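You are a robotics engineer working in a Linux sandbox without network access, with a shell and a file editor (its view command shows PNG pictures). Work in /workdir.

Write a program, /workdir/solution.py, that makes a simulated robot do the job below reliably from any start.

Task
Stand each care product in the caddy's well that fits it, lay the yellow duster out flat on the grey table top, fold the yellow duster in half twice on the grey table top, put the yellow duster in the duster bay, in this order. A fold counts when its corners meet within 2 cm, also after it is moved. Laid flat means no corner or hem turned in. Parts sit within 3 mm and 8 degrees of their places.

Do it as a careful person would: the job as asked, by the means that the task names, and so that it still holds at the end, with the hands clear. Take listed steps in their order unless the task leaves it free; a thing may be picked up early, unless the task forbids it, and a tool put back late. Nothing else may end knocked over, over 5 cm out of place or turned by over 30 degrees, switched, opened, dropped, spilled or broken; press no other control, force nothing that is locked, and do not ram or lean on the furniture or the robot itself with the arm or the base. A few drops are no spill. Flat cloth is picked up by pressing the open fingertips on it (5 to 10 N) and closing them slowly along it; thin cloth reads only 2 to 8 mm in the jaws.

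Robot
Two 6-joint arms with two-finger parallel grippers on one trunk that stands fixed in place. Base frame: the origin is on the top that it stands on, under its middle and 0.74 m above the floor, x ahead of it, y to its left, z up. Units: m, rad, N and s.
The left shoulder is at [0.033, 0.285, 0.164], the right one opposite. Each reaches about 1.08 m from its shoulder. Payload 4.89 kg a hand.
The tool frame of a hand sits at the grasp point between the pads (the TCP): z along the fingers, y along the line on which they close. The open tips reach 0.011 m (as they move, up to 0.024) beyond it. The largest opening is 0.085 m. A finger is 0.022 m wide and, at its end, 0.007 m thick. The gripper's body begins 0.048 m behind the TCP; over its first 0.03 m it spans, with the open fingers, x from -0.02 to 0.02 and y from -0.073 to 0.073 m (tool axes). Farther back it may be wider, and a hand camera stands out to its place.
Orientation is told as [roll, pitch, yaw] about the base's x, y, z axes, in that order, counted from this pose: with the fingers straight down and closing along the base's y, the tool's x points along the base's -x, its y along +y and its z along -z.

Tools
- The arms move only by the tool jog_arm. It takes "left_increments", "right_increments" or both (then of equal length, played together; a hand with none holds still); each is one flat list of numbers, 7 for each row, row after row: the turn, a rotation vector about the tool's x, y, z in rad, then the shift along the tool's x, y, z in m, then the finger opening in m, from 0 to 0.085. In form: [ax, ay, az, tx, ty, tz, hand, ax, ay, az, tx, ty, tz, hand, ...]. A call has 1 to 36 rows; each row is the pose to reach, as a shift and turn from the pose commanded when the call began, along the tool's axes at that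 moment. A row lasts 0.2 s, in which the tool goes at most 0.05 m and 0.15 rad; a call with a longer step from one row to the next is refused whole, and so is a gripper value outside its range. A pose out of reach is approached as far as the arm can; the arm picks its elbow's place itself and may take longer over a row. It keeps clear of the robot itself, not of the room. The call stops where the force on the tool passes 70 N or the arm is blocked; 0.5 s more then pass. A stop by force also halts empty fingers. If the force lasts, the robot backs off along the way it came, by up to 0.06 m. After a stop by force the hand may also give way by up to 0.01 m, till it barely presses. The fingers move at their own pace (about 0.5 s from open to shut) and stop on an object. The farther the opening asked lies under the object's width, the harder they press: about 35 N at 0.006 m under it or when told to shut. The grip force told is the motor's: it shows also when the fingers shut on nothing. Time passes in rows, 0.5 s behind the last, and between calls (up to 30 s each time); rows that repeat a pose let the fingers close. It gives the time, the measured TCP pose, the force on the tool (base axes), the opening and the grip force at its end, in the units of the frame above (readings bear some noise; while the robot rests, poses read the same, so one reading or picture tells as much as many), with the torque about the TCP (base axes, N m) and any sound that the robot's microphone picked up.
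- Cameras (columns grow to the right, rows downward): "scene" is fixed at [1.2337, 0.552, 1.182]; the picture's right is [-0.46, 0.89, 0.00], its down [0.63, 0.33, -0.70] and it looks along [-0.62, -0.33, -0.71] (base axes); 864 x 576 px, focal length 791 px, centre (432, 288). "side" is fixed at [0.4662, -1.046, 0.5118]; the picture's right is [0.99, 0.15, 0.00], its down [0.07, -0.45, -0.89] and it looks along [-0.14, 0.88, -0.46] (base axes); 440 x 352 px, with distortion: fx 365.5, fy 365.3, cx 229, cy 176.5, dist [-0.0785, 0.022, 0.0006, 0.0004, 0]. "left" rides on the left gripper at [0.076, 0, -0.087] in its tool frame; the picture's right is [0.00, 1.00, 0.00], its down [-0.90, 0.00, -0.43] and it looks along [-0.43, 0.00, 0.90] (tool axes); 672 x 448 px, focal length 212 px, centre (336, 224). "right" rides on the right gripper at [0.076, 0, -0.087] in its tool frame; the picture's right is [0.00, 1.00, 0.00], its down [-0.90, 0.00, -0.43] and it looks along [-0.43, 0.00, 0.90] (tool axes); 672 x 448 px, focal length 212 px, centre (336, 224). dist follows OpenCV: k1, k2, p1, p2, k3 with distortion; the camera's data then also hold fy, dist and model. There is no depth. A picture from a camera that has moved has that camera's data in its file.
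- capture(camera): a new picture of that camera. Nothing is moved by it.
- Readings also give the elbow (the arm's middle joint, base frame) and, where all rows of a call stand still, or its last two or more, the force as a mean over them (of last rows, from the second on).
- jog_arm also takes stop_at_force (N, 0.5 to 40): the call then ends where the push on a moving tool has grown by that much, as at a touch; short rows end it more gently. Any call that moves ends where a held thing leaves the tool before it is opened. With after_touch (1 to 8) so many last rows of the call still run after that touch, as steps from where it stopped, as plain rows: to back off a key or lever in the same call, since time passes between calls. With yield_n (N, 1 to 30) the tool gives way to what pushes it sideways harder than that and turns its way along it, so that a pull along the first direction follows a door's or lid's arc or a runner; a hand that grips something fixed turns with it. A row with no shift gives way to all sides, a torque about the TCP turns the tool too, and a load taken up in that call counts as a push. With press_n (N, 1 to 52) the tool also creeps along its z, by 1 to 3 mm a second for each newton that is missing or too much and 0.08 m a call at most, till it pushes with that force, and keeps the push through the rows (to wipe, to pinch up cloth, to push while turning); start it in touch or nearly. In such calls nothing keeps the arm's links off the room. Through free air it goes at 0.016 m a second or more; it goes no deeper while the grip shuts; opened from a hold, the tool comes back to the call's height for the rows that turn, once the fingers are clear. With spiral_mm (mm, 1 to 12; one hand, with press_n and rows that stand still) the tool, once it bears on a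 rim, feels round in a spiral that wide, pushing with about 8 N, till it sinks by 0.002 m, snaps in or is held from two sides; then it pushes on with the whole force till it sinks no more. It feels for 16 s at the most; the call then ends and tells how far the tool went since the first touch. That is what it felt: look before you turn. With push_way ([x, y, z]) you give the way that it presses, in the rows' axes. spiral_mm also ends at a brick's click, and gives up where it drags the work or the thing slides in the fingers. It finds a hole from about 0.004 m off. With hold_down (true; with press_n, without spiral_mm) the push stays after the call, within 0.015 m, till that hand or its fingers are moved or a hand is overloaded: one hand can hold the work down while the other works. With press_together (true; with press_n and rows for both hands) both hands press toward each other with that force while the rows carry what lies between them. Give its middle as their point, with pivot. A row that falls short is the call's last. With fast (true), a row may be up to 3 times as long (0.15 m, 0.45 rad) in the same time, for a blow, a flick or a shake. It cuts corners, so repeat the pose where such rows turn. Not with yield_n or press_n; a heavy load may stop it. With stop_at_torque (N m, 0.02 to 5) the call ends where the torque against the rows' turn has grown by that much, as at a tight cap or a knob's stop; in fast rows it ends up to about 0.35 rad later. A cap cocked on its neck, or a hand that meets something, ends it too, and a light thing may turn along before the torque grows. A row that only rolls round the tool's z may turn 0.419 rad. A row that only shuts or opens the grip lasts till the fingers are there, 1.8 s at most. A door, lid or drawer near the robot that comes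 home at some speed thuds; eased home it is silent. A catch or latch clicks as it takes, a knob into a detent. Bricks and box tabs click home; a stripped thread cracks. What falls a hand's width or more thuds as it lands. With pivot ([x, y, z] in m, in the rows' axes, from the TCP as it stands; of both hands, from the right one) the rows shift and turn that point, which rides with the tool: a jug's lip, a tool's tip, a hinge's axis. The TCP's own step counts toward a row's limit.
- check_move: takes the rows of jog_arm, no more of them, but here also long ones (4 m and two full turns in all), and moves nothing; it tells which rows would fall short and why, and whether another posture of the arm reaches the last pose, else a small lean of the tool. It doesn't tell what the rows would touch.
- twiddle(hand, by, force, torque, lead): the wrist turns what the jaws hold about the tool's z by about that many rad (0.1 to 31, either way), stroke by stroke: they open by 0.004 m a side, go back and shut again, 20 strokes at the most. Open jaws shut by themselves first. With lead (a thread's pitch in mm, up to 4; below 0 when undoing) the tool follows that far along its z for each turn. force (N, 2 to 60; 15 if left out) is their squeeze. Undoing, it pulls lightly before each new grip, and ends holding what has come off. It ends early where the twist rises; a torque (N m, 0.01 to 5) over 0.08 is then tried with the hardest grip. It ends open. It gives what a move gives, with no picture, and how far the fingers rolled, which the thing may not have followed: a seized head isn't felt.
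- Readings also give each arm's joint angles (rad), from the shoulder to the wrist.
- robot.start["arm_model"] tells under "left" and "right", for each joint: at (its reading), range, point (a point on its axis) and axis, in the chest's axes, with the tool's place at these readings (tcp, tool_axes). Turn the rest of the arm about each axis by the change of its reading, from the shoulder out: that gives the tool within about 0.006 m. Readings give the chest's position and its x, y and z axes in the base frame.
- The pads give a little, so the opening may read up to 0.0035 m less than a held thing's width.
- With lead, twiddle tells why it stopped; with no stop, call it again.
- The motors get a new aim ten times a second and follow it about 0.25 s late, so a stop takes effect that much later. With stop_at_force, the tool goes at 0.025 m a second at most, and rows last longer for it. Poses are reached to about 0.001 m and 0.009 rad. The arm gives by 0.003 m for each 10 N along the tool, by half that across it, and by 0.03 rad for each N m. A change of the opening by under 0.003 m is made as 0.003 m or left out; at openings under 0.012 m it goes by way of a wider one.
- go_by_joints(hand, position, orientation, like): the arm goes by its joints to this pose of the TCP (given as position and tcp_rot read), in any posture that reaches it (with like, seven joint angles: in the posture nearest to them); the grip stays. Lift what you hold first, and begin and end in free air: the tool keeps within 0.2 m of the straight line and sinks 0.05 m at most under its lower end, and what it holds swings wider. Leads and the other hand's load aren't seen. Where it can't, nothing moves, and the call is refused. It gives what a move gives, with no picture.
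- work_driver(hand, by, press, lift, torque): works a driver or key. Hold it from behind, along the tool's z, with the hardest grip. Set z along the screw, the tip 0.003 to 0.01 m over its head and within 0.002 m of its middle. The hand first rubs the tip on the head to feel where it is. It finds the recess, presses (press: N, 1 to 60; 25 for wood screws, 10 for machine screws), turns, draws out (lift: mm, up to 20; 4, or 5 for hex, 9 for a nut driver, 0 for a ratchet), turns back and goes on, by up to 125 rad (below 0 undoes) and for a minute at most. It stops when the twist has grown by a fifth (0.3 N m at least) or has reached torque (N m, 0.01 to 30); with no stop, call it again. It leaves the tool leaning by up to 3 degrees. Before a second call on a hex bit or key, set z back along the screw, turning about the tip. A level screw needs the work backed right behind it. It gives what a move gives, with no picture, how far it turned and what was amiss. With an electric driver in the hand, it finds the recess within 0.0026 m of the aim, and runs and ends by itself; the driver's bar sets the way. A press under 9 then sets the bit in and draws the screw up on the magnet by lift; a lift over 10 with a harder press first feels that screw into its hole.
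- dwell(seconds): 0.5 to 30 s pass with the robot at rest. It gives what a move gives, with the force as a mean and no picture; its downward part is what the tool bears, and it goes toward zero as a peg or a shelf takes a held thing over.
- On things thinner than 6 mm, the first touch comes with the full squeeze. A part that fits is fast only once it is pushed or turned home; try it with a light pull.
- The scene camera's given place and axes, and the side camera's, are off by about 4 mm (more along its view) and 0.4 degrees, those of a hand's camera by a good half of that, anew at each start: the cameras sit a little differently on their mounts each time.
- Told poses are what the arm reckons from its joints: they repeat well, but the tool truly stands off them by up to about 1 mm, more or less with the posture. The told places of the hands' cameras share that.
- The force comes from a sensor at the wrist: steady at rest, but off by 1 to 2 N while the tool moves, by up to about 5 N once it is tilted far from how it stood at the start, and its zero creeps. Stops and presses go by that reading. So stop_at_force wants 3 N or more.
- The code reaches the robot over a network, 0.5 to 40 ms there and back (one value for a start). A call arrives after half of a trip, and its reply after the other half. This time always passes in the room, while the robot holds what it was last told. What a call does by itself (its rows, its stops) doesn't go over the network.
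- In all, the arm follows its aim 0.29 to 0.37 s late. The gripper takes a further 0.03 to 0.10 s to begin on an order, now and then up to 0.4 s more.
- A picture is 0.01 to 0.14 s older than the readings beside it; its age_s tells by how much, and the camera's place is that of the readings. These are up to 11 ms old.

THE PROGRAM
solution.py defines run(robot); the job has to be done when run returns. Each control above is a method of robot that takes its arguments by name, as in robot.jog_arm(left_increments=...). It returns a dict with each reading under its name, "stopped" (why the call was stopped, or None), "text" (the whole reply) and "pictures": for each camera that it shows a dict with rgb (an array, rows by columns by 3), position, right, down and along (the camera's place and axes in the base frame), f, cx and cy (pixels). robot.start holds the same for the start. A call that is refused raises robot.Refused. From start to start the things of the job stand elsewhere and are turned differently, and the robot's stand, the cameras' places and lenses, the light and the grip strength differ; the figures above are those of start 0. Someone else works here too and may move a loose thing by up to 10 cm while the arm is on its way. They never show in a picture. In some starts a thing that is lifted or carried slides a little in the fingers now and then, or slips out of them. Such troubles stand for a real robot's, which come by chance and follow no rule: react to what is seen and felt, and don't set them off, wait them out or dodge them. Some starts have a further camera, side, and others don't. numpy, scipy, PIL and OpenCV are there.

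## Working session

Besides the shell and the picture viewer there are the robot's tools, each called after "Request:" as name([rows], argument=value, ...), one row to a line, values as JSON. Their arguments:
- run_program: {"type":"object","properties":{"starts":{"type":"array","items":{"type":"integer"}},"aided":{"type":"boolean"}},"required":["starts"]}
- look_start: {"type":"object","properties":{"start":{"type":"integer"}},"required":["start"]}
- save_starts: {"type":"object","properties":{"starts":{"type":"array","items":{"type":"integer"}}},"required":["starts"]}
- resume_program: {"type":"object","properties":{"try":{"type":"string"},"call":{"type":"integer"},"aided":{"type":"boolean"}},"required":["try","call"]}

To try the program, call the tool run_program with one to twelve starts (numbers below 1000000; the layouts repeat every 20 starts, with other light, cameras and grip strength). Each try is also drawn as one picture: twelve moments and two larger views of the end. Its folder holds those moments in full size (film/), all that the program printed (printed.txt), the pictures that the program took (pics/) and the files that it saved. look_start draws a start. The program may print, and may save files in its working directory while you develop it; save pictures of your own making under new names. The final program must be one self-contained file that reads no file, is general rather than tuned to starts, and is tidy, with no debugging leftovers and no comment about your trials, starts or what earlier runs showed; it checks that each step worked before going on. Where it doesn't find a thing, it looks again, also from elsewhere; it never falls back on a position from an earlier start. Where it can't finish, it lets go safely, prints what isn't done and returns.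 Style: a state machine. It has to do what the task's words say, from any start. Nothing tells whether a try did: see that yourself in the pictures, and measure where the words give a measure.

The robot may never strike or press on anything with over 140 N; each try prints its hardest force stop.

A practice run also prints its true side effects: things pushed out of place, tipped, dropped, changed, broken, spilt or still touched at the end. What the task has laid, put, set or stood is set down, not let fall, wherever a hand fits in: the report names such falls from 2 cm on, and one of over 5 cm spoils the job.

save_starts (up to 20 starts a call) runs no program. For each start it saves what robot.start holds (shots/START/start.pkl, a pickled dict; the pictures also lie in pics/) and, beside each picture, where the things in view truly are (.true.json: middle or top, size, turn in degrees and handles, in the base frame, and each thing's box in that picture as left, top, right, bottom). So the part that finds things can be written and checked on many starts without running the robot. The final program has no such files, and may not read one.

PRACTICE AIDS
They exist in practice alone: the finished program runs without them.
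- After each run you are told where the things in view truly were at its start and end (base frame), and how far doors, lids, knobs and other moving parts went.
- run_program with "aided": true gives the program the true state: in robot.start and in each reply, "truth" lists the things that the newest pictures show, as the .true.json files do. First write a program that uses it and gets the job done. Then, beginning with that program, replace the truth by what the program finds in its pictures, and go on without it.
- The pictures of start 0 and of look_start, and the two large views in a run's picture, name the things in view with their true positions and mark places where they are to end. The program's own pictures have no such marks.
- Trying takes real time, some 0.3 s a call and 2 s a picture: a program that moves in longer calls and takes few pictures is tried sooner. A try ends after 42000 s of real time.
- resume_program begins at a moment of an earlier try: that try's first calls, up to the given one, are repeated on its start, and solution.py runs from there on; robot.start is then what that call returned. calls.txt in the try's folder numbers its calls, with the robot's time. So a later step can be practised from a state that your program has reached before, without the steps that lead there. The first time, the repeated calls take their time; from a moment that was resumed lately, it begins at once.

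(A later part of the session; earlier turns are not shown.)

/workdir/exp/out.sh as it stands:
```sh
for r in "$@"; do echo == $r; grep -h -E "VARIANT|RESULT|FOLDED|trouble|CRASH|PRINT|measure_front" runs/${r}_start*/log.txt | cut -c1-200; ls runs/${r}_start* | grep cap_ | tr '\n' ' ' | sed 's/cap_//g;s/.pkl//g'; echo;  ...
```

Request:
resume_program(try="062_start19", call=172, aided=true)

```text
start 19: the program ran to its end; ended at 351 s after 20 calls; force stops 0; side effects: none; picture: runs/075_start19/film.png
truly, at the start (base frame, m): oak oil bottle middle [0.39, -0.302, 0.053], turned -90.0 degrees; touch-up paint pot middle [0.503, -0.133, 0.03], turned -31.0 degrees; wax brush middle [0.332, -0.246, 0.053], turned 77.0 degrees; scratch pen middle [0.276, -0.241, 0.038], turned 125.0 degrees; beeswax tin middle [0.123, -0.178, 0.022], turned 69.0 degrees; glue bottle middle [0.195, -0.288, 0.044], turned 85.0 degrees; wax filler stick middle [0.469, -0.42, 0.03], turned -134.0 degrees; yellow duster middle [0.408, -0.003, 0.016], its own corners [[0.422, -0.109, 0.001], [0.369, 0.0, 0.001], [0.432, 0.117, 0.001], [0.494, -0.067, 0.001]], 32% lying open; grey table top top [0.25, 0.0, 0.0], turned 90.0 degrees; duster bay top [0.442, 0.33, 0.006], turned 90.0 degrees; oak caddy middle [0.385, 0.33, 0.017], turned 90.0 degrees
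truly, at the end (base frame, m): oak oil bottle middle [0.251, 0.249, 0.059], turned -89.0 degrees; touch-up paint pot middle [0.255, 0.408, 0.036], turned -30.0 degrees; wax brush middle [0.242, 0.305, 0.059], turned 18.0 degrees; scratch pen middle [0.242, 0.349, 0.044], turned 6.0 degrees; beeswax tin middle [0.302, 0.33, 0.028], turned 55.0 degrees; glue bottle middle [0.311, 0.256, 0.05], turned 39.0 degrees; wax filler stick middle [0.313, 0.403, 0.036], turned -180.0 degrees; yellow duster middle [0.46, -0.015, 0.002], its own corners [[0.299, -0.092, 0.016], [0.302, -0.082, 0.01], [0.614, -0.091, -0.011], [0.624, -0.092, -0.002]], 53% lying open; grey table top top [0.25, 0.0, 0.0], turned 90.0 degrees; duster bay top [0.442, 0.33, 0.006], turned 90.0 degrees; oak caddy middle [0.385, 0.33, 0.017], turned 90.0 degrees
fold_over: the duster has been moved
```

```bash
cd /workdir; bash exp/out.sh 075
```

```text
== 075
[0.0 c0] VARIANT stow=1,dx=-.012,BULGE=.007
[317.9 c2]   measure_front 0.0s 0.6005
[342.8 c12] FOLDED? 1 True gap 13 [[-160.75, -2.75, 12.75], [-157.75, 7.25, 6.75], [154.25, -1.75, -14.25], [164.25, -2.75, -5.25]]
[347.9 c16] PRINT fold_over: the duster has been moved
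001_inspect 002_fold 003_inspect 004_inspect_half 005_inspect_half 006_fold_over 007_recover_duster_quarter 008_recover_duster_quarter 
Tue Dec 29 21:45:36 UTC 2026
```

```bash
cd /workdir; ls; wc -l src/*; cat build.sh; cat exp/x20.py; cat exp/res.py; cat exp/queue.txt
```

```text
__pycache__
build.sh
caps.py
close.py
corners.py
exp
lint.py
log.txt
looks.py
old
pics
raw.py
runs
seq.py
shots
show.py
solution.py
src
start0
tools.py
v
vt.py
xs.py
xs2.py
zc.py
zf.py
zg.py
zk.py
zl.py
zp.py
zq.py
zs.py
zt.py
    68 src/00_head.py
   154 src/10_arms.py
   238 src/20_things.py
   195 src/30_motion.py
   102 src/40_pictures.py
   128 src/42_fit.py
   120 src/43_products.py
   149 src/44_outline.py
   121 src/50_plan.py
   274 src/55_pinch.py
   158 src/60_scene.py
   310 src/70_stock.py
   340 src/80_duster.py
    78 src/90_job.py
  2435 total
#!/bin/bash
cat src/[0-9]*.py "$@" > solution.py; python3 -m py_compile solution.py
def stack(s,tag):
    k=corners(); c=k.mean(0)[:2]; o=s.outline; u=-o.side_towards(s.crease)[1]; n=across(u)*np.sign((c-o.middle)@across(u))
    order=np.argsort(k[:,2]); a=k[order,:2]@u; b=k[order,:2]@n
    log('RESULT STACK',tag,'order',order,'along',((a-a[:2].mean())*1000).round(),'side',((b-b[:2].mean())*1000).round(),'z',(k[order,2]*1000).round(),'gap',round(1000*norm(k[:,None]-k).max()),'sides',(o.sides*1000).round(),'dent',round(o.dent*1000),'top',TRUTH['yellow duster'].get('top_z'))
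_rel=DusterSteps.withdraw
def withdraw(s):
    if D['state']=='fold_over':
        for h in s.plan: snap(h,'released')
        report(s,'released')
    return _rel(s)
DusterSteps.withdraw=withdraw
_play=Hands.play
def play(H,rows,openings=None,**o):
    if D['state']=='fold_over' and V.get('look') and openings and np.ndim(openings['left']) and len(openings['left'])==13:
        for a,b in ((0,1),(1,4),(4,7)):
            _play(H,{h:rows[h][a:b] for h in rows},{h:openings[h][a:b] for h in rows})
            for h in HANDS: snap(h,'under')
        return _play(H,{h:rows[h][7:] for h in rows},{h:openings[h][7:] for h in rows})
    return _play(H,rows,openings,**o)
Hands.play=play
def run(robot):
    global V
    V=variant(); globals().update({k:v for k,v in V.items() if k.isupper()})
    restore(robot,'062_start%d'%START,0,None,np.array([.375,0.])); s=JOB.duster; s.moves=[State.SMOOTH]
    st=JOB.step(State.INSPECT); st=JOB.step(st); st=JOB.step(st); side('half')
    if st is not State.FOLD_OVER: return
    st=JOB.step(st); st=JOB.step(st); side('quarter')
    if norm(corners()[:,None]-corners()).max()>.1: return
    stack(s,'table')
    if V.get('stow'):
        s.folds=2; s.crease=np.array([0,1.]); s.outline.frame=s.outline.frame+(V.get('dx',0),0); st=JOB.step(State.STOW); st=JOB.step(st); s.crease=np.array([1.,0]); stack(s,'bay'); log('RESULT',st)
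# resume harness: SRC names the run that tells caddy, table and mounts
import glob
class Wrapped:
    def __init__(s,robot):
        s.r=robot; s.Refused=robot.Refused; s.start=dict(robot.start)
        o=pickle.load(open('/workdir/shots/%d/start.pkl'%(START%20),'rb'))
        for key in o:
            if key not in s.start: s.start[key]=o[key]
    def __getattr__(s,n): return getattr(s.r,n)
def restore(robot,src,folds=0,crease=None,expected=None):
    global JOB
    JOB=Job(Wrapped(robot)); sc=JOB.scene; L=open('/workdir/runs/%s/log.txt'%src).read().splitlines()
    t=[l for l in L if ' find_table ' in l][-1]; sc.table=np.array(eval(t[t.index('[['):]))
    t=[l for l in L if 'refit_caddy' in l][-1].split('s ',1)[1].split(' ',1)[1]; sc.caddy=Caddy(np.array(eval(t[:t.index(']')+1])),float(t.split()[-1]))
    for f in sorted(glob.glob('/workdir/runs/%s/cap_*.pkl'%src))[20:60]:
        c=pickle.load(open(f,'rb'))
        if c['cam'] in HANDS: sc.mounts[c['cam']]=c['mount']
    sc.seated=list(KINDS); d=JOB.duster; d.folds=folds; d.crease=None if crease is None else np.array(crease,float); d.expected=expected
    D['t']=JOB.hands.reading['time']; log('RESTORED',sc.caddy.origin,sc.caddy.yaw,sc.table,sc.mounts)
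    return JOB
def go_on(state,until=99):
    for _ in range(until):
        if state is State.FINISH: break
        state=JOB.step(state)
    return state
def side(tag):
    for cam in ('scene','side'):
        try: snap(cam,tag)
        except Trouble: D['tag']=''
def variant():
    q=open('/workdir/exp/queue.txt').read().split('\n'); open('/workdir/exp/queue.txt','w').write('\n'.join(q[1:])); log('VARIANT',q[0]); return eval('dict(%s)'%q[0])
```

```bash
cd /workdir; cat src/80_duster*
```

```text
# ---------------------------------------------------------------- the steps for the duster

CLOTH_IN_JAWS = 0.0011
WIDE_SWEEP, STROKE_FORCE, TOP_LAYER_FORCE = 0.06, 6.0, 5.0
VIEW_DISTANCES = (0.48, 0.40, 0.32)


def corner_likeness(corner):
    return min(corner.lengths.min(), 0.06) + 0.2 * min(corner.lengths.max(), 0.12) - 0.15 * abs(corner.angle - math.pi / 2)


def hem_flaws(outline, a, b, heading):
    """How little the line from one corner to another looks like a whole hem with the cloth on its left.

    Corners that trailed behind when the cloth was laid towards `heading` are the likeliest true ones.
    """
    span, aside = norm(b.place - a.place), (outline.points - a.place) @ across(unit(b.place - a.place))
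    if not 0.18 < span < 0.40 or aside.max() < -aside.min():
        return np.inf
    ahead = outline.points @ heading
    less, more = sorted((ahead.max() - corner.place @ heading) / max(np.ptp(ahead), 0.01) for corner in (a, b))
    return (max(span - SIDE - 0.01, 0) / 0.005 + max(SIDE - span, 0) / 0.1 - aside.min() / 0.07
            + 0.85 * sum(abs(corner.angle - math.pi / 2) for corner in (a, b)) - 2 * more - 0.65 * less)


class DusterSteps:
    """The states that lay the duster flat, fold it and stow it."""

    def __init__(self, hands, scene):
        self.hands, self.scene, self.map = hands, scene, TableMap()
        self.outline = self.expected = self.plan = None
        self.heading, self.crease = np.zeros(2), None
        self.folds, self.doubted, self.stowed = 0, False, False
        self.moves = []

    @property
    def space(self):
        return Workspace(self.scene.table, self.scene.caddy)

    @property
    def pinch(self):
        """The first pinch of the plan in hand."""
        return next(iter(self.plan.values()))[0]

    def find(self):
        """Look down on the duster until all of it is in view."""
        scene = self.scene
        places = [self.space.middle if self.expected is None else self.expected]
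        places += [np.array(point) for point in ((0.36, -0.2), (0.36, 0.15), (0.40, 0.42), (0.36, -0.45))]
        distance, best = VIEW_DISTANCES[self.folds], None
        for _ in range(6):
            place = places.pop(0)
            picture = scene.look_at(at_height(np.maximum(place, (0.3, -0.45)), 0.0), distance)
            outline, distance = self.map.outline(picture, scene.caddy), VIEW_DISTANCES[0]
            if outline and outline.cut < 0.01 and norm(outline.middle - place) < 0.1:
                return outline
            if outline and best is None:
                places.insert(0, outline.middle)
            elif outline or not places:
                return outline or best
            best = outline or best
        return best

    def inspect(self):
        """See how the duster lies, and choose what to do with it next."""
        self.hands.choose_parking(self.scene.things())
        outline = self.outline = self.find()
        if outline is None:
            raise Trouble("the duster was not found")
        self.expected, doubted, self.doubted = outline.middle, self.doubted, False
        if self.folds and (doubted or not self.folded_well(outline)):
            print("The fold is not true, so the duster is opened again.")
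            self.folds, self.moves = 0, []
            return State.HANG
        if self.folds == 2:
            self.stowed = self.in_bay(outline)
            return State.FINISH if self.stowed else State.STOW
        if self.folds == 1:
            return State.FOLD_OVER
        if not doubted and self.lies_flat(outline):
            self.scene.measure_front()
            return State.FOLD
        return self.next_to_unfold(outline)

    def lies_flat(self, outline):
        return (self.moves[-1:] == [State.SMOOTH] and outline.sides.min() > SIDE - 0.001 and outline.dent < 0.01
                and outline.area > 1.015 * SIDE ** 2 and self.scene.caddy.footprint(outline.points).min() > 0.005)

    def folded_well(self, outline):
        """Whether the outline is that of a half or a quarter whose corners meet."""
        wanted = SIDE / 2 * np.array([1, 1, 2, 2] if self.folds == 1 else [1, 1, 1, 1])
        off = np.sort(outline.sides) - wanted
        return -0.025 < off.min() and off.max() < 0.018 and outline.dent < 0.016

    def in_bay(self, outline):
        caddy = self.scene.caddy
        local = (at_height(outline.points, 0.0) - caddy.origin) @ caddy.axes
        return bool((np.abs(local[:, :2] - BAY_MIDDLE) < np.add(BAY_HALF, 0.003)).all())

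    def next_to_unfold(self, outline):
        """Hang the duster by a corner, open it by both ends, then spread and smooth it until that leads no further."""
        share = outline.area / SIDE ** 2
        since = list(itertools.takewhile(lambda state: state is not State.HANG, reversed(self.moves)))
        if self.moves and not since and np.ptp(outline.points @ self.heading) > 0.3:
            return State.OPEN_OUT
        if share > 0.86 and self.heading.any() and State.SPREAD in since[:2]:
            return State.SMOOTH
        patience = 0 if share < 0.3 else 2 if share < 0.6 else 4 if share < 0.85 else 8
        flaws = min((flaws for flaws, _, _ in self.hems()), default=np.inf)
        fit = flaws < (2.0 if self.heading.any() and since else 0.5)
        return State.SPREAD if fit and since.count(State.SPREAD) < patience else State.HANG

    def hems(self):
        """The pairs of corners that may be the ends of a hem, as (flaws, first, second), the likeliest first."""
        pairs = [(hem_flaws(self.outline, a, b, self.heading), a, b)
                 for a, b in itertools.permutations(self.outline.corners, 2)]
        return sorted((pair for pair in pairs if np.isfinite(pair[0])), key=lambda pair: pair[0])

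    def hang(self):
        """Lift the duster by one corner and lay it out lengthwise, which brings out the opposite corner."""
        corners = sorted(self.outline.corners, key=lambda corner: -corner_likeness(corner))
        pinches = [Pinch.of_hem(corner.place, corner.inward, WIDE_SWEEP) for corner in corners]
        pinches += [Pinch.of_hem(point, self.outline.inward(point), WIDE_SWEEP) for point in self.outline.points[::60]]
        if self.outline.area < 0.3 * SIDE ** 2:
            pinches = [replace(pinch, force=TOP_LAYER_FORCE) for pinch in pinches]
        tries = self.moves.count(State.HANG)
        skipped = int(tries > 2 and tries % 2 == 1)
        return self.unfold(State.HANG, [(cost + 3 * rank, ways) for rank, pinch in enumerate(pinches[skipped:])
                                        for cost, ways in self.space.hangs(pinch)])

    def open_out(self):
        """Lift the drawn-out duster by both its ends and lay it out sideways, which brings out a third corner."""
        outline = self.outline
        first = outline.points[np.argmax(outline.points @ self.heading)]
        second = outline.points[np.argmax(norm(outline.points - first))]
        axis, options = unit(second - first), []
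        for twists in itertools.product((0.0, -0.45, 0.45), (0.0, -0.45, 0.45)):
            pinches = [Pinch.of_hem(point, turned(unit(outline.inward(point) + way * axis), twist), WIDE_SWEEP)
                       for point, way, twist in zip((first, second), (1, -1), twists)]
            ways = self.space.spreads(pinches, (across(axis), -across(axis)), math.sqrt(2) * SIDE, slack=True)
            options += [(cost + 4 * np.abs(twists).sum(), led) for cost, led in ways]
        return self.unfold(State.OPEN_OUT, options)

    def corner_pinch(self, corner, along, body):
        """Pinch square to the hem beside a corner, or straight into the corner if there is no cloth for that."""
        line = corner.place + INSET * along + np.arange(-0.01, 0.04, 0.001)[:, None] * body
        pinch = Pinch.of_hem(line[np.argmax(self.outline.distance(line) < 0)], body)
        if corner.angle < 1.2 or self.outline.distance(np.linspace(line[-1], pinch.place, 3)).max() > -0.008:
            return Pinch.of_hem(corner.place, self.outline.inward(corner.place))
        return pinch

    def spread(self):
        """Lift the duster by both ends of a hem and lay it out."""
        options, rumpled = [], self.outline.area < 0.9 * SIDE ** 2
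        for flaws, a, b in self.hems()[:4]:
            along = unit(b.place - a.place)
            body = across(along)
            pinches = [self.corner_pinch(a, along, body), self.corner_pinch(b, -along, body)]
            slack = rumpled or norm(b.place - a.place) < SIDE - 0.01
            ways = self.space.spreads(pinches, [body], SIDE + 0.06 * rumpled, slack)
            options += [(cost + 3 * flaws, led) for cost, led in ways]
        return self.unfold(State.SPREAD, options)

    def unfold(self, move, options):
        self.moves.append(move)
        self.carry(options)
        self.heading = unit(self.pinch.way[-1, :2] - self.pinch.way[-2, :2])
        self.expected = self.release_hem() - 0.11 * self.heading
        return State.INSPECT

    def smooth(self):
        """Press on both ends of a hem and draw it outward: first the hem that was held, then the opposite one."""
        outline, wanted = self.outline, self.heading * (-1 if self.moves[-1] is State.SMOOTH else 1)
        self.moves.append(State.SMOOTH)
        ends, body = outline.side_towards(wanted)
        inner = ends + 0.01 * np.outer((1, -1), unit(ends[1] - ends[0]))
        lines = inner[:, None] + np.arange(-0.02, 0.1, 0.001)[:, None] * body
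        points = np.array([line[np.argmax(outline.distance(line) < -0.003)] + 0.001 * body for line in lines])
        lacking = SIDE + 0.007 - np.ptp(outline.frame @ body) + ((points - ends) @ body).max()
        apart = np.clip(outline.distance(ends) * 1.5, 0.008, 0.03)
        self.approach(list(self.space.smoothings(points, -body, np.clip(1.5 * lacking + 0.02, 0.03, 0.07), apart)))
        self.hands.go({hand: moved(poses[1], 0.003 * UP) for hand, (_, poses) in self.plan.items()})
        shares = np.clip(np.arange(-2, 7) / 6, 0, 1)[:, None]
        self.press({hand: self.hands.aim[hand] + shares * (poses[3] - poses[2])
                    for hand, (_, poses) in self.plan.items()})
        self.expected = self.withdraw() + SIDE / 2 * body
        return State.INSPECT

    def fold(self):
        """Lift the duster by its middle line, so that the corners hang together, and lay it down double."""
        frame = self.outline.frame
        middles = (frame + np.roll(frame, -1, 0)) / 2
        self.carry([*self.space.folds(middles[0::2]), *self.space.folds(middles[1::2])])
        self.crease = self.pinch.outward
        self.expected = self.release_fold() - 0.05 * self.crease
        self.folds = 1
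        return State.INSPECT

    def fold_over(self):
        """Take the end that stands out over the table's edge and lay it on the other end."""
        ends, inward = self.outline.side_towards(np.array([1.0, 0.0]))
        self.carry(list(self.space.fold_overs(ends, self.outline.side_towards(inward)[0][::-1])))
        self.crease = self.pinch.outward
        self.expected = self.release_end() + 0.1 * self.crease
        self.folds = 2
        return State.INSPECT

    def stow(self):
        """Draw the duster into the bay by the middle of its second fold."""
        ends, inward = self.outline.side_towards(self.crease)
        self.carry(list(self.space.stows(ends.mean(0), inward)))
        self.crease = self.scene.caddy.axes[:2, 1]
        self.expected = self.release_fold() - 0.03 * self.crease
        return State.INSPECT

    def approach(self, options):
        """Bring the hands over the duster for the best of these options, and see that it still lies there."""
        hands, things = self.hands, self.scene.things()
        plan = best_plan(hands, options, things)
        if not plan:
            self.doubted = True
            raise Trouble("the duster cannot be reached")
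        hands.arrange({hand: poses[0] for hand, (_, poses) in plan.items()}, things,
                      {hand: pinch.opening for hand, (pinch, _) in plan.items()})
        hand, (pinch, _) = next(iter(plan.items()))
        if self.changed(self.scene.see(hand), pinch.place) > 0.2:
            raise Trouble("the duster has been moved")
        self.plan = plan

    def carry(self, options):
        """Pinch up the duster and take it along the way of the best of these options."""
        self.approach(options)
        hands, plan, self.doubted = self.hands, self.plan, True
        self.sweep()
        if not all(map(self.holds, plan)):
            raise Trouble("the duster was not pinched")
        hands.go({hand: poses[3:LIFTED] for hand, (_, poses) in plan.items()}, 0.04)
        if not all(map(self.holds, plan)):
            raise Trouble("the duster has slipped")
        self.lay(self.draw_taut())
        self.doubted = False

    def draw_taut(self):
        """Part the hands as far as planned or until the cloth is taut; gives what each lacks of the plan."""
        hands, plan = self.hands, self.plan
        lacking = {hand: np.zeros(3) for hand in plan}
        if len(plan) == 2:
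            now, then = (plan["left"][1][index, :3] - plan["right"][1][index, :3] for index in (LIFTED - 1, LIFTED))
            half = np.array([1, -1])[:, None] * (then - now) / 2
            goals = {hand: moved(hands.aim[hand], shift) for hand, shift in zip(HANDS, half)}
            if norm(then - now) > 0.002 and hands.move(goals, 0.003, stop_at_force=4):
                lacking = {hand: (goals[hand] - hands.aim[hand])[:3] + 0.003 * unit(shift)
                           for hand, shift in zip(HANDS, half)}
        return lacking

    def lay(self, lacking):
        self.hands.go({hand: moved(poses[LIFTED:], -lacking[hand]) for hand, (_, poses) in self.plan.items()}, 0.028)
        if not all(map(self.holds, self.plan)):
            raise Trouble("the duster has slipped")

    def changed(self, picture, place):
        """The share of the table around a place where the cloth no longer lies as its outline says."""
        points = place + spread_out(*2 * [np.arange(-0.09, 0.091, 0.01)])[:, :2]
        yellow, seen = self.map.yellow(picture, self.scene.caddy, points)
        outside = self.outline.distance(points)
        clear = seen & (np.abs(outside) > 0.008)
        return (yellow != (outside < 0))[clear].sum() / max(clear.sum(), 1)

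    def holds(self, hand):
        return self.hands.width(hand) > CLOTH_IN_JAWS

    def press(self, rows, openings=None, force=None):
        """Play rows with the fingertips pressing down, if both hands can push that way, else along the fingers."""
        ways = np.array([-UP @ tool_axes(poses[0]) for poses in rows.values()])
        options = {"push_way": ways[0].tolist()} if ways[0, 2] < 0.999 and np.ptp(ways, axis=0).max() < 0.05 else {}
        stopped = self.hands.play(rows, openings, press_n=force or self.pinch.force, **options)
        if stopped:
            raise Trouble(stopped)

    def sweep(self):
        """Close the fingers slowly: on the table with their tips pressing down, beyond its edge freely."""
        rows, openings = {}, {}
        for hand, (pinch, poses) in self.plan.items():
            rows[hand], openings[hand] = pinch.sweep(poses)
        self.hands.go({hand: rows[hand][0] for hand in rows}, 0.03)
        if not isinstance(self.pinch, EndGrip):
            self.press(rows, openings)
        elif self.hands.play(rows, openings):
            raise Trouble("the fingers have met the table's edge")

    def release_hem(self):
        """Tuck the held hem's flap forward, and stroke the gathered cloth out flat as the fingers open."""
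        hands, outward = self.hands, {hand: pinch.outward for hand, (pinch, _) in self.plan.items()}
        hands.go({hand: moved(hands.aim[hand], (*-0.016 * outward[hand], -0.013)) for hand in outward}, 0.01)
        shares, common = np.array([0, 0, 0.25, 0.5, 0.75, 1]), np.mean(list(outward.values()), 0)
        self.press({hand: [moved(hands.aim[hand], share * (0.016 * way + 0.006 * common)) for share in shares]
                    for hand, way in outward.items()}, force=STROKE_FORCE)
        rows, openings = {}, {}
        for hand, way in outward.items():
            openings[hand] = np.clip(np.arange(-1, 11) / 8, 0, 1) * (self.plan[hand][0].opening + 0.002)
            rows[hand] = [moved(hands.aim[hand], (*opening / 2 * way, tip_length(opening) - TIP))
                          for opening in openings[hand]]
        self.press(rows, openings, STROKE_FORCE)
        return self.withdraw()

    def release_fold(self):
        hands = self.hands
        openings = (0.01, 0.015, 0.02, 0.02)
        hands.play({hand: [hands.aim[hand]] * len(openings) for hand in self.plan}, dict.fromkeys(self.plan, openings))
        return self.withdraw()

    def release_end(self):
        """Open, and move on so that the rear fingers tip the cloth's end over."""
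        hands, shifts = self.hands, np.outer((0, 0, 0, 0.01, 0.02, 0.03), -self.crease)
        hands.play({hand: [moved(hands.aim[hand], shift) for shift in shifts] for hand in self.plan},
                   dict.fromkeys(self.plan, LET_GO))
        return self.withdraw()

    def withdraw(self):
        """Draw the open hands back along their fingers; gives the point between them."""
        hands, aims = self.hands, {hand: self.hands.aim[hand] for hand in self.plan}
        self.plan = None
        hands.go({hand: backed(aim, 0.08) for hand, aim in aims.items()}, 0.03)
        return np.mean(list(aims.values()), 0)[:2]

    def recover(self):
        """After trouble: set down cloth that is still held, let go and rise."""
        hands = self.hands
        if self.plan:
            held = [hand for hand in self.plan if self.holds(hand) and hands.aim[hand][2] > TIP + 0.02]
            if held:
                clear = min(self.scene.caddy.footprint(hands.aim[hand]) for hand in held) > 0.06
                hands.move({hand: moved(hands.aim[hand], z=TIP + 0.01 + (0.0 if clear else WALL_TOP)) for hand in held})
            hands.grip({hand: pinch.opening for hand, (pinch, _) in self.plan.items()})
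            self.heading = np.zeros(2)
        self.plan = None
        hands.rise(0.14)
        return State.INSPECT
```

```bash
cd /workdir; cat src/55_pinch.py; cat src/50_plan.py
```

```text
# ---------------------------------------------------------------- planning how to carry cloth

PINCH_FORCE, HOVER, TIP = 7.0, 0.07, tip_length(0.0)
SWEEP, FLAP, INSET = 0.05, 0.012, 0.017
OVERHANG, END_INSET, END_BOW, ARCH = 0.021, 0.022, 0.85, 0.125
END_LANDED, LAST_BOW, UNDER, LET_GO, BULGE = 0.009, 0.45, 0.046, 0.018, 0.005
STOW_DEPTH, STOW_FORCE, FOLDED_THICKNESS = 0.024, 10.0, 0.005
SMOOTH_FORCE, CLOTH_MARGIN, LINK_MARGIN = 5.0, 0.026, 0.02
SKIM, LANDED, HEM_LANDED = 0.11, 0.004, 0.016
WIDEST_HOLD, LIFTED = 0.315, 6


@dataclass
class Pinch:
    """Two fingers sweep cloth up along the line `inward` and meet at `place`.

    At a hem the inner finger stands still, elsewhere both move. The hand leans to the left
    of that line by `lean`, and the outer finger starts lower than the inner one by `step`.
    The way lists the fingertips' stations as (x, y, z, turn, bow): the turn counts from the
    pinch, and the bow tilts the hand away from the cloth.
    """
    place: np.ndarray
    inward: np.ndarray
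    opening: float = SWEEP
    at_hem: bool = True
    lean: float = 0.0
    step: float = 0.0
    force: float = PINCH_FORCE
    way: np.ndarray = None

    @classmethod
    def of_hem(cls, point, inward, opening=SWEEP):
        return cls(point + (opening + FLAP) * inward, inward, opening)

    @property
    def outward(self):
        """The direction away from the cloth at the end of the way."""
        return -turned(self.inward, self.way[-1, 3])

    def posed(self, stations, yaw, tips=TIP):
        side = np.sign(math.sin(yaw - bearing(self.inward)))
        bows, leans = np.broadcast_arrays(stations[:, 4], self.lean)
        angles = Rotation.from_euler("XY", side * np.column_stack([-bows, leans])).as_euler("ZYX")
        poses = np.column_stack([stations[:, :3], angles])
        poses[:, 3] += yaw + stations[:, 3]
        poses[:, 2] += 0.011 * np.abs(np.sin(leans) * np.cos(bows)) + 0.007 * np.abs(np.sin(bows))
        poses[:, :3] -= tips * tool_axes(poses)[..., 2]
        return poses

    def approach(self):
        """The stations above the cloth, on it and closed."""
        first = self.place - self.at_hem * self.inward * self.opening / 2
        return [[*first, HOVER, 0, 0], [*first, 0, 0, 0], [*self.place, 0, 0, 0]]

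    def poses(self, arm, flipped):
        """The hand's poses for the approach and along the way."""
        yaw = bearing(self.inward) + (math.pi if flipped else -math.pi) / 2
        poses = self.posed(np.vstack([self.approach(), self.way]), yaw)
        poses[:, 3] += arm.unwound(poses[0])[3] - poses[0, 3]
        return poses

    def checked(self, poses):
        """The poses at which the arm must have room, and its opening there."""
        stroked = moved(poses[-1], 0.035 * (self.at_hem and not self.step) * self.outward)
        return np.linspace(poses, [*poses[1:], stroked], 3, axis=1)[:, 1:], self.opening

    def sweep(self, poses):
        """The rows and openings that close the fingers with both tips down."""
        steps = max(8, round(self.opening / 0.008))
        openings = np.interp(np.arange(-1, steps + 2), (0, steps), (self.opening, 0.0))
        bows = np.arcsin(np.minimum(self.step / np.maximum(openings, 0.001), 0.3))
        places = self.place - self.at_hem * self.inward * (openings / 2 * np.cos(bows))[:, None]
        stations = np.column_stack([places, 0.003 + openings / 2 * np.sin(bows), np.zeros_like(bows), bows])
        return self.posed(stations, poses[1, 3], np.array([[tip_length(opening)] for opening in openings])), openings


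class EndGrip(Pinch):
    """A bowed hand takes cloth by its faces where it stands out over the table's edge.

    The lower finger comes up from below, its tip at `place`, and the upper one shuts on it.
    """

    def upward(self, distance):
        """A shift from the lower finger towards the upper one."""
        return np.multiply.outer(distance, [*math.cos(END_BOW) * self.inward, math.sin(END_BOW)])

    def approach(self):
        under = at_height(self.place, -UNDER) + self.upward(self.opening / 2)
        above = under + 0.075 * at_height(-math.sin(END_BOW) * self.inward, math.cos(END_BOW))
        return [[*point, 0, END_BOW] for point in (above, under, at_height(self.place, 0.0))]

    def checked(self, poses):
        return np.delete(poses, 1, 0), LET_GO

    def sweep(self, poses):
        rows, fingers = np.arange(13), tool_axes(poses[2])[:, 2]
        openings = np.interp(rows, (0, 6, 10), (self.opening, 0.025, 0.0))
        outward, down = np.interp(rows, (0, 3, 5, 7), (0.002, BULGE, 0.004, 0.0)), np.interp(rows, (0, 6), (UNDER, 0.0))
        shifts = self.upward(openings / 2) - at_height(np.outer(outward, self.inward), down)
        return [moved(poses[2], shift + (TIP - tip_length(opening)) * fingers)
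                for shift, opening in zip(shifts, openings)], openings


def turned(v, angle):
    return v * math.cos(angle) + across(v) * math.sin(angle)


def middle_of(pinches):
    return np.mean([pinch.place for pinch in pinches], 0)


def with_way(pinches, stations, stretch=0.0):
    """The pinches, led as a pair whose middle passes these stations; the stretch is told for each or for all."""
    led = []
    for pinch in pinches:
        offset = pinch.place - middle_of(pinches)
        way = [[*(turned(offset + unit(offset) * more / 2, turn) + (x, y)), z, turn, bow]
               for (x, y, z, turn, bow), more in zip(stations, np.broadcast_to(stretch, len(stations)))]
        led.append(replace(pinch, way=np.array(way)))
    return led


def laying_way(pinches, turn, heading, end, length, run, bow=0.0):
    """Stations that lift cloth of this length clear, let its lower hem skim the table, and lay it out."""
    middle, start, top = middle_of(pinches), end - run * heading, length + 0.04
    return [[*middle, min(0.09, length - 0.03), 0, 0],
            [*(middle + start) / 2, max(0.5 * top + 0.09, min(top, 0.2)), turn / 2, 0],
            [*start, top, turn, 0],
            [*start + 0.01 * heading, length + 0.015, turn, 0],
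            [*start + SKIM * heading, length - 0.025, turn, 0],
            [*end, HEM_LANDED if pinches[0].at_hem else LANDED, turn, bow]]


def trailing_way(start, outward, heading, end, height, floor):
    """Stations that draw cloth along a curve, so low that most of it lies on what it passes over."""
    reach = norm(end - start)
    guides = np.array([start, start + 0.3 * reach * outward, end - 0.8 * reach * heading, end])
    share = np.linspace(0, 1, 13)[:, None]
    curve = sum(math.comb(3, k) * share ** k * (1 - share) ** (3 - k) * guide for k, guide in enumerate(guides))
    turns = np.unwrap(bearing(np.vstack([outward, curve[2:] - curve[:-2], heading])))
    heights = np.minimum(height, floor + LANDED + 0.8 * norm(curve - end))
    heights[:3] = 0.02, 0.04, height
    return np.column_stack([curve, heights, turns - turns[0], np.zeros(len(curve))])


def ways_to_pinch(hands, hand, pinch, things):
    """The (cost, gap, arm's balls, pinch, poses) that carry out a pinch with a hand; it leans only where it must."""
    arm, found = hands.arm[hand], []
    for extra, flipped in itertools.product((0.0,) if pinch.lean else (0.0, -0.35, 0.35), (False, True)):
        if extra and any(way[3].lean == pinch.lean for way in found):
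            break
        leaning = replace(pinch, lean=pinch.lean + extra)
        poses = leaning.poses(arm, flipped)
        body = arm.body(*leaning.checked(poses))
        gap = min(own_gap(body).min() - CLOTH_MARGIN, room_gap(joined(body["fingers"], body["palm"]), things).min(),
                  room_gap(joined(body["wrist"], body["forearm"]), things).min() - LINK_MARGIN)
        if gap > 0 and hands.reachable(hand, poses).all():
            cost = 0.2 * np.abs(poses[:, 3]).mean() + norm(poses[:, :2] - arm.foot[:2]).mean() + 3 * abs(extra)
            found.append((cost, gap, whole(body), leaning, poses))
    return found


def plan_pinches(hands, pinches, things):
    """The (cost, {hand: (pinch, poses)}) that carries out these pinches best, or None."""
    plans = []
    for chosen in itertools.permutations(HANDS, len(pinches)):
        sides = np.diff([pinch.way[-1, 1] for pinch in pinches]) * (1 if chosen[0] == "right" else -1)
        if (sides < -0.1).any():
            continue
        for ways in itertools.product(*(ways_to_pinch(hands, *pair, things) for pair in zip(chosen, pinches))):
            costs, gaps, balls, led, poses = zip(*ways)
            idle = OTHER[chosen[0]]
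            other = balls[1] if len(ways) > 1 else whole(hands.body(idle, hands.parked[idle]))
            gap = min(*gaps, ball_gap(balls[0], other).min() - ARMS_MARGIN)
            if gap > 0:
                plans.append((sum(costs) + 100 * max(0.006 - gap, 0), dict(zip(chosen, zip(led, poses)))))
    return min(plans, key=lambda plan: plan[0], default=None)


def best_plan(hands, options, things):
    """The best plan for one of these (cost, pinches), or None."""
    best_cost, best = np.inf, None
    for cost, pinches in sorted(options, key=lambda option: option[0]):
        if cost + 0.45 * len(pinches) + 0.5 > best_cost:
            break
        plan = plan_pinches(hands, pinches, things)
        if plan and cost + plan[0] < best_cost:
            best_cost, best = cost + plan[0], plan[1]
    return best


class Workspace:
    """The free part of the table beside the caddy, and the ways to lay the duster there."""

    def __init__(self, table, caddy):
        self.caddy, self.front = caddy, table[1, 0]
        self.left = min(caddy.to_base((x, -BLOCK_HALF[1], 0))[1] for x in (-0.06, 0.27))
        self.middle = np.array([self.front - 0.225, min(0.0, self.left - 0.22)])

    def hangs(self, pinch):
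        """Ways to lift the duster by one point and lay it out lengthwise."""
        heading = np.array([0.0, -1.0])
        turn = np.clip(wrap(bearing(heading) - bearing(-pinch.inward)), -1.6, 1.6)
        for x, y, share in itertools.product((0.0, 0.04), (0.0, 0.05), (1.0, 0.5, 0.0)):
            end = np.array([max(self.middle[0] + 0.02, 0.38) + x, max(self.left - 0.61 - y, -0.46)])
            way = laying_way([pinch], share * turn, heading, end, 0.40, 0.50)
            yield 5 * (x + y) + 1 - share, with_way([pinch], way)

    def spreads(self, pinches, bodies, width, slack):
        """Ways to lift the duster by two points and lay it out; it lies towards one of `bodies` from them.

        If it may be slack between them, the hands are free to part once it hangs.
        """
        length, shifts, runs = SIDE - SWEEP - FLAP, (0, -0.04, 0.03, -0.09, -0.14), (0.36, 0.33, 0.29)
        parting = max(WIDEST_HOLD - norm(pinches[1].place - pinches[0].place), 0.0) * slack
        middle = np.minimum(self.middle, (1.0, self.left - 0.06 - width / 2))
        for y, run, sign, body in itertools.product(shifts, runs, (-1, 1), bodies):
            heading = np.array([sign, 0.0])
            turn = wrap(bearing(heading) - bearing(-body))
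            if abs(turn) < 2.1:
                way = laying_way(pinches, turn, heading, middle + (0, y) + (length - SIDE / 2) * heading, length, run)
                stretch = np.repeat([0.003, max(parting, 0.003)], 3)
                yield 8 * abs(y) + 15 * (0.36 - run) + 0.5 * abs(turn), with_way(pinches, way, stretch)

    def smoothings(self, points, outward, pull, apart):
        """Ways to press shut fingers on two points of a hem and draw them outward, and each aside by its `apart`."""
        along = unit(points[1] - points[0])
        for share, inward in itertools.product((1.0, 0.6), (-outward, along)):
            ends = points + share * (pull * outward + np.outer(apart * (-1, 1), along))
            if ends[:, 0].max() < self.front - 0.01:
                yield 5 * (1 - share) + abs(inward @ along), [
                    Pinch(point, inward, 0.0, False, force=SMOOTH_FORCE, way=np.array([[*end, 0, 0, 0]]))
                    for point, end in zip(points, ends)]

    def folds(self, ends):
        """Ways to lift the duster by both ends of its middle line and lay it down double, one end over the edge."""
        line, length = unit(ends[1] - ends[0]), (SIDE - SWEEP) / 2
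        for side, sign, y, bow in itertools.product((-1, 1), (-1, 1), (0.0, -0.05, -0.1, -0.15), (0.6, 0.3)):
            inward, heading = side * across(line), np.array([0.0, sign])
            pinches = [Pinch(end + way * INSET * line, inward, at_hem=False) for end, way in zip(ends, (1, -1))]
            turn = wrap(bearing(heading) - bearing(-inward))
            crease = min(sign * (length - SIDE / 4), self.left - 0.1 + 0.2 * min(sign, 0)) + y
            if abs(turn) < 2.1:
                end = np.array([self.front + OVERHANG - SIDE / 2, crease])
                way = laying_way(pinches, turn, heading, end, length, 0.24, bow)
                yield 8 * abs(y) + (sign < 0) + 4 * (0.6 - bow) + 0.5 * abs(turn), with_way(pinches, way, 0.002)

    def fold_overs(self, ends, others):
        """Ways to take the end that stands out over the edge by both corners, and lay it on the other end."""
        line, inward = unit(others[1] - others[0]), unit((others - ends).sum(0))
        ends, others = (pair + END_INSET * np.outer((1, -1), line) for pair in (ends, others))
        holds = ends + np.outer((self.front + 0.005 - ends[:, 0]) / inward[0], inward)
        depths = SIDE + 0.006 - norm(holds - others)
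        goals = others - np.outer(depths, inward)
        start, end, turn = holds.mean(0), goals.mean(0), wrap(bearing(goals[1] - goals[0]) - bearing(holds[1] - holds[0]))
        shares = np.array([0.04, 0.12, 0.25, 0.37, 0.5, 0.63, 0.75, 0.88, 1.0])
        way = np.column_stack([start + np.outer(shares, end - start), END_LANDED + ARCH * np.sin(math.pi * shares),
                               turn * shares, np.interp(shares, (0.04, 0.5, 0.88), (END_BOW, 0.0, -LAST_BOW))])
        for apart, both in itertools.product((0.3, 0.36), (0.0, -0.12, 0.12, -0.24, 0.24)):
            grips = [EndGrip(hold, inward, 0.078, lean=side * apart + both) for hold, side in zip(holds, (1, -1))]
            if depths.min() > 0.007:
                yield 15 * apart + 5 * abs(both), with_way(grips, way)

    def stows(self, point, inward):
        """Ways to draw the folded duster into the bay by the middle of a fold, which one finger pushes up."""
        pinch = Pinch(point + STOW_DEPTH * inward, inward, STOW_DEPTH + 0.008, step=FOLDED_THICKNESS, force=STOW_FORCE)
        heading = self.caddy.axes[:2, 1]
        end = self.caddy.to_base((*BAY_MIDDLE, 0))[:2] + (SIDE / 4 - 0.006) * heading
        way = trailing_way(pinch.place, -inward, heading, end, WALL_TOP + 0.025, BAY_FLOOR + 0.003)
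        for bow in (0.3, 0.15, 0.0):
            way[-2:, 4] = 0.5 * bow, bow
            yield 10 * (0.3 - bow), with_way([pinch], way)


# ---------------------------------------------------------------- planning looks and grips

CAMERA = np.array([0.076, 0.0, -0.087])
STANDING_LEANS = (0.0, -0.2, 0.26, -0.35, 0.45, 0.7, 0.95)
FALLEN_LEANS = (-0.65, 0.95, -0.5, 1.1, -0.8, 0.8, 1.25, -0.3, 0.5, 0.0, 1.57, -1.57, -1.25)
PAD_INSET, PICK_PLAY, PLACE_PLAY = 0.010, 0.028, 0.010


def view_poses(hands, hand, target, distance, things):
    """The poses from which a hand's camera looks down on a point from this far, the plainest first."""
    yaws, pitches = (grid.ravel() for grid in np.meshgrid(np.arange(12) * math.pi / 6, (0, -0.3, 0.3, -0.55, 0.55)))
    poses = make_pose([0, 0, 0], yaws, pitches)
    poses[:, :3] = target - tool_axes(poses) @ (CAMERA + distance * unit([-0.15, 0, 1]))
    poses = hands.arm[hand].unwound(poses)
    clear = hands.gap(hand, poses, OPEN, things, hands.parked[OTHER[hand]]) > 0.015
    poses = poses[clear & hands.reachable(hand, poses)]
    return poses[np.argsort(np.abs(poses[:, 4]) + 0.1 * np.abs(poses[:, 3]))]


def grip_pose(product, yaw, lean):
    """The pose that has the pads on a product at its grip height, the hand leaning from its axis."""
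    kind = product.kind
    pitch = lean + product.tilt * np.cos(yaw - product.yaw)
    pose = make_pose(product.point(kind.grip_height), yaw, pitch)
    tip_above_table = pose[..., 2] - PAD_INSET * np.cos(pitch) - 0.011 * np.abs(np.sin(pitch))
    pose[..., 2] += np.maximum(0.002 - tip_above_table, 0)
    pose[..., :3] -= (tip_length(kind.width) - PAD_INSET) * tool_axes(pose)[..., 2]
    return pose


def hover_rise(product):
    kind = product.kind
    return 0.035 + (kind.height - kind.grip_height if product.upright else kind.radius + 0.02)


@dataclass
class Grip:
    """How a product sits in a hand: its foot in the tool frame, and the hand's lean from its axis."""
    kind: Kind
    foot: np.ndarray
    lean: float

    @classmethod
    def of(cls, product, pose):
        foot = (product.origin - pose[:3]) @ tool_axes(pose)
        return cls(product.kind, foot, pose[4] - product.tilt * math.cos(pose[3] - product.yaw))

    def product(self, pose):
        return Product(self.kind, pose[:3] + tool_axes(pose) @ self.foot, pose[3], pose[4] - self.lean)

    def pose(self, foot, yaw):
        """The hand's pose that has the product upright on this point."""
        pose = make_pose(foot, yaw, self.lean)
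        pose[..., :3] -= tool_axes(pose) @ self.foot
        return pose

    @property
    def balls(self):
        axis = -np.array([-math.sin(self.lean), 0, math.cos(self.lean)])
        radius = self.kind.radius * (1.3 if self.kind.square else 1.0)
        return strung([(self.foot + 0.5 * radius * axis, self.foot + (self.kind.height - 0.5 * radius) * axis, 8, radius)])


@dataclass
class Transfer:
    cost: float
    hand: str
    product: Product
    goal: Product
    lean: float
    pick: np.ndarray
    place: np.ndarray


def best_hold(hands, hand, product, lean, play, things):
    """The best (cost, pose) for reaching down to a product, or None."""
    kind = product.kind
    count = 2 if not product.upright else 4 if kind.square else 24
    poses = hands.arm[hand].unwound(grip_pose(product, product.yaw + np.arange(count) * 2 * math.pi / count, lean))
    poses = poses[np.abs(poses[:, 4]) < 1.3]
    if not len(poses):
        return None
    column = np.array([moved(poses, (0, 0, rise)) for rise in (0.0, 0.02, 0.04, 0.065, 0.095, 0.125)])
    gaps = hands.gap(hand, column, min(OPEN, kind.width + play), things, hands.parked[OTHER[hand]]).min(0)
    costs = np.maximum(0.014 - gaps, 0) * 150 + 0.15 * np.abs(poses[:, 3]) + 2.0 * np.abs(poses[:, 4])
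    costs[(gaps < 0.002) | ~hands.reachable(hand, column).all(0)] = np.inf
    best = np.argmin(costs)
    return (costs[best], poses[best]) if np.isfinite(costs[best]) else None


def plan_transfer(hands, product, goals, things):
    """The best Transfer of a product to the first of these goals that it can be brought to, or None."""
    picks = {}
    for goal in goals:
        plans = []
        for lean, hand in itertools.product(STANDING_LEANS if product.upright else FALLEN_LEANS, HANDS):
            if product.upright and plans and min(plan.cost for plan in plans) < 4.0 * abs(lean):
                break
            if (lean, hand) not in picks:
                picks[lean, hand] = (best_hold(hands, hand, product, lean, PICK_PLAY, things)
                                     or best_hold(hands, hand, product, lean, PLACE_PLAY, things))
            pick = picks[lean, hand]
            place = pick and best_hold(hands, hand, goal, lean, PLACE_PLAY, things)
            if place:
                change = 0.0 if norm(hands.aim[OTHER[hand]] - hands.parked[OTHER[hand]]) < 0.05 else 0.4
                plans.append(Transfer(pick[0] + place[0] + change, hand, product, goal, lean, pick[1], place[1]))
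        if plans:
            return min(plans, key=lambda plan: plan.cost)
    return None


def roomy_opening(hands, hand, pose, kind, things):
    """As wide an opening for reaching round a product as its neighbours allow."""
    column = np.array([moved(pose, (0, 0, rise)) for rise in (0.0, 0.02, 0.04)])
    for play in np.linspace(PICK_PLAY, PLACE_PLAY, 4):
        opening = min(OPEN, kind.width + play)
        if hands.gap(hand, column, opening, things, hands.parked[OTHER[hand]]).min() > 0.002:
            break
    return opening
```

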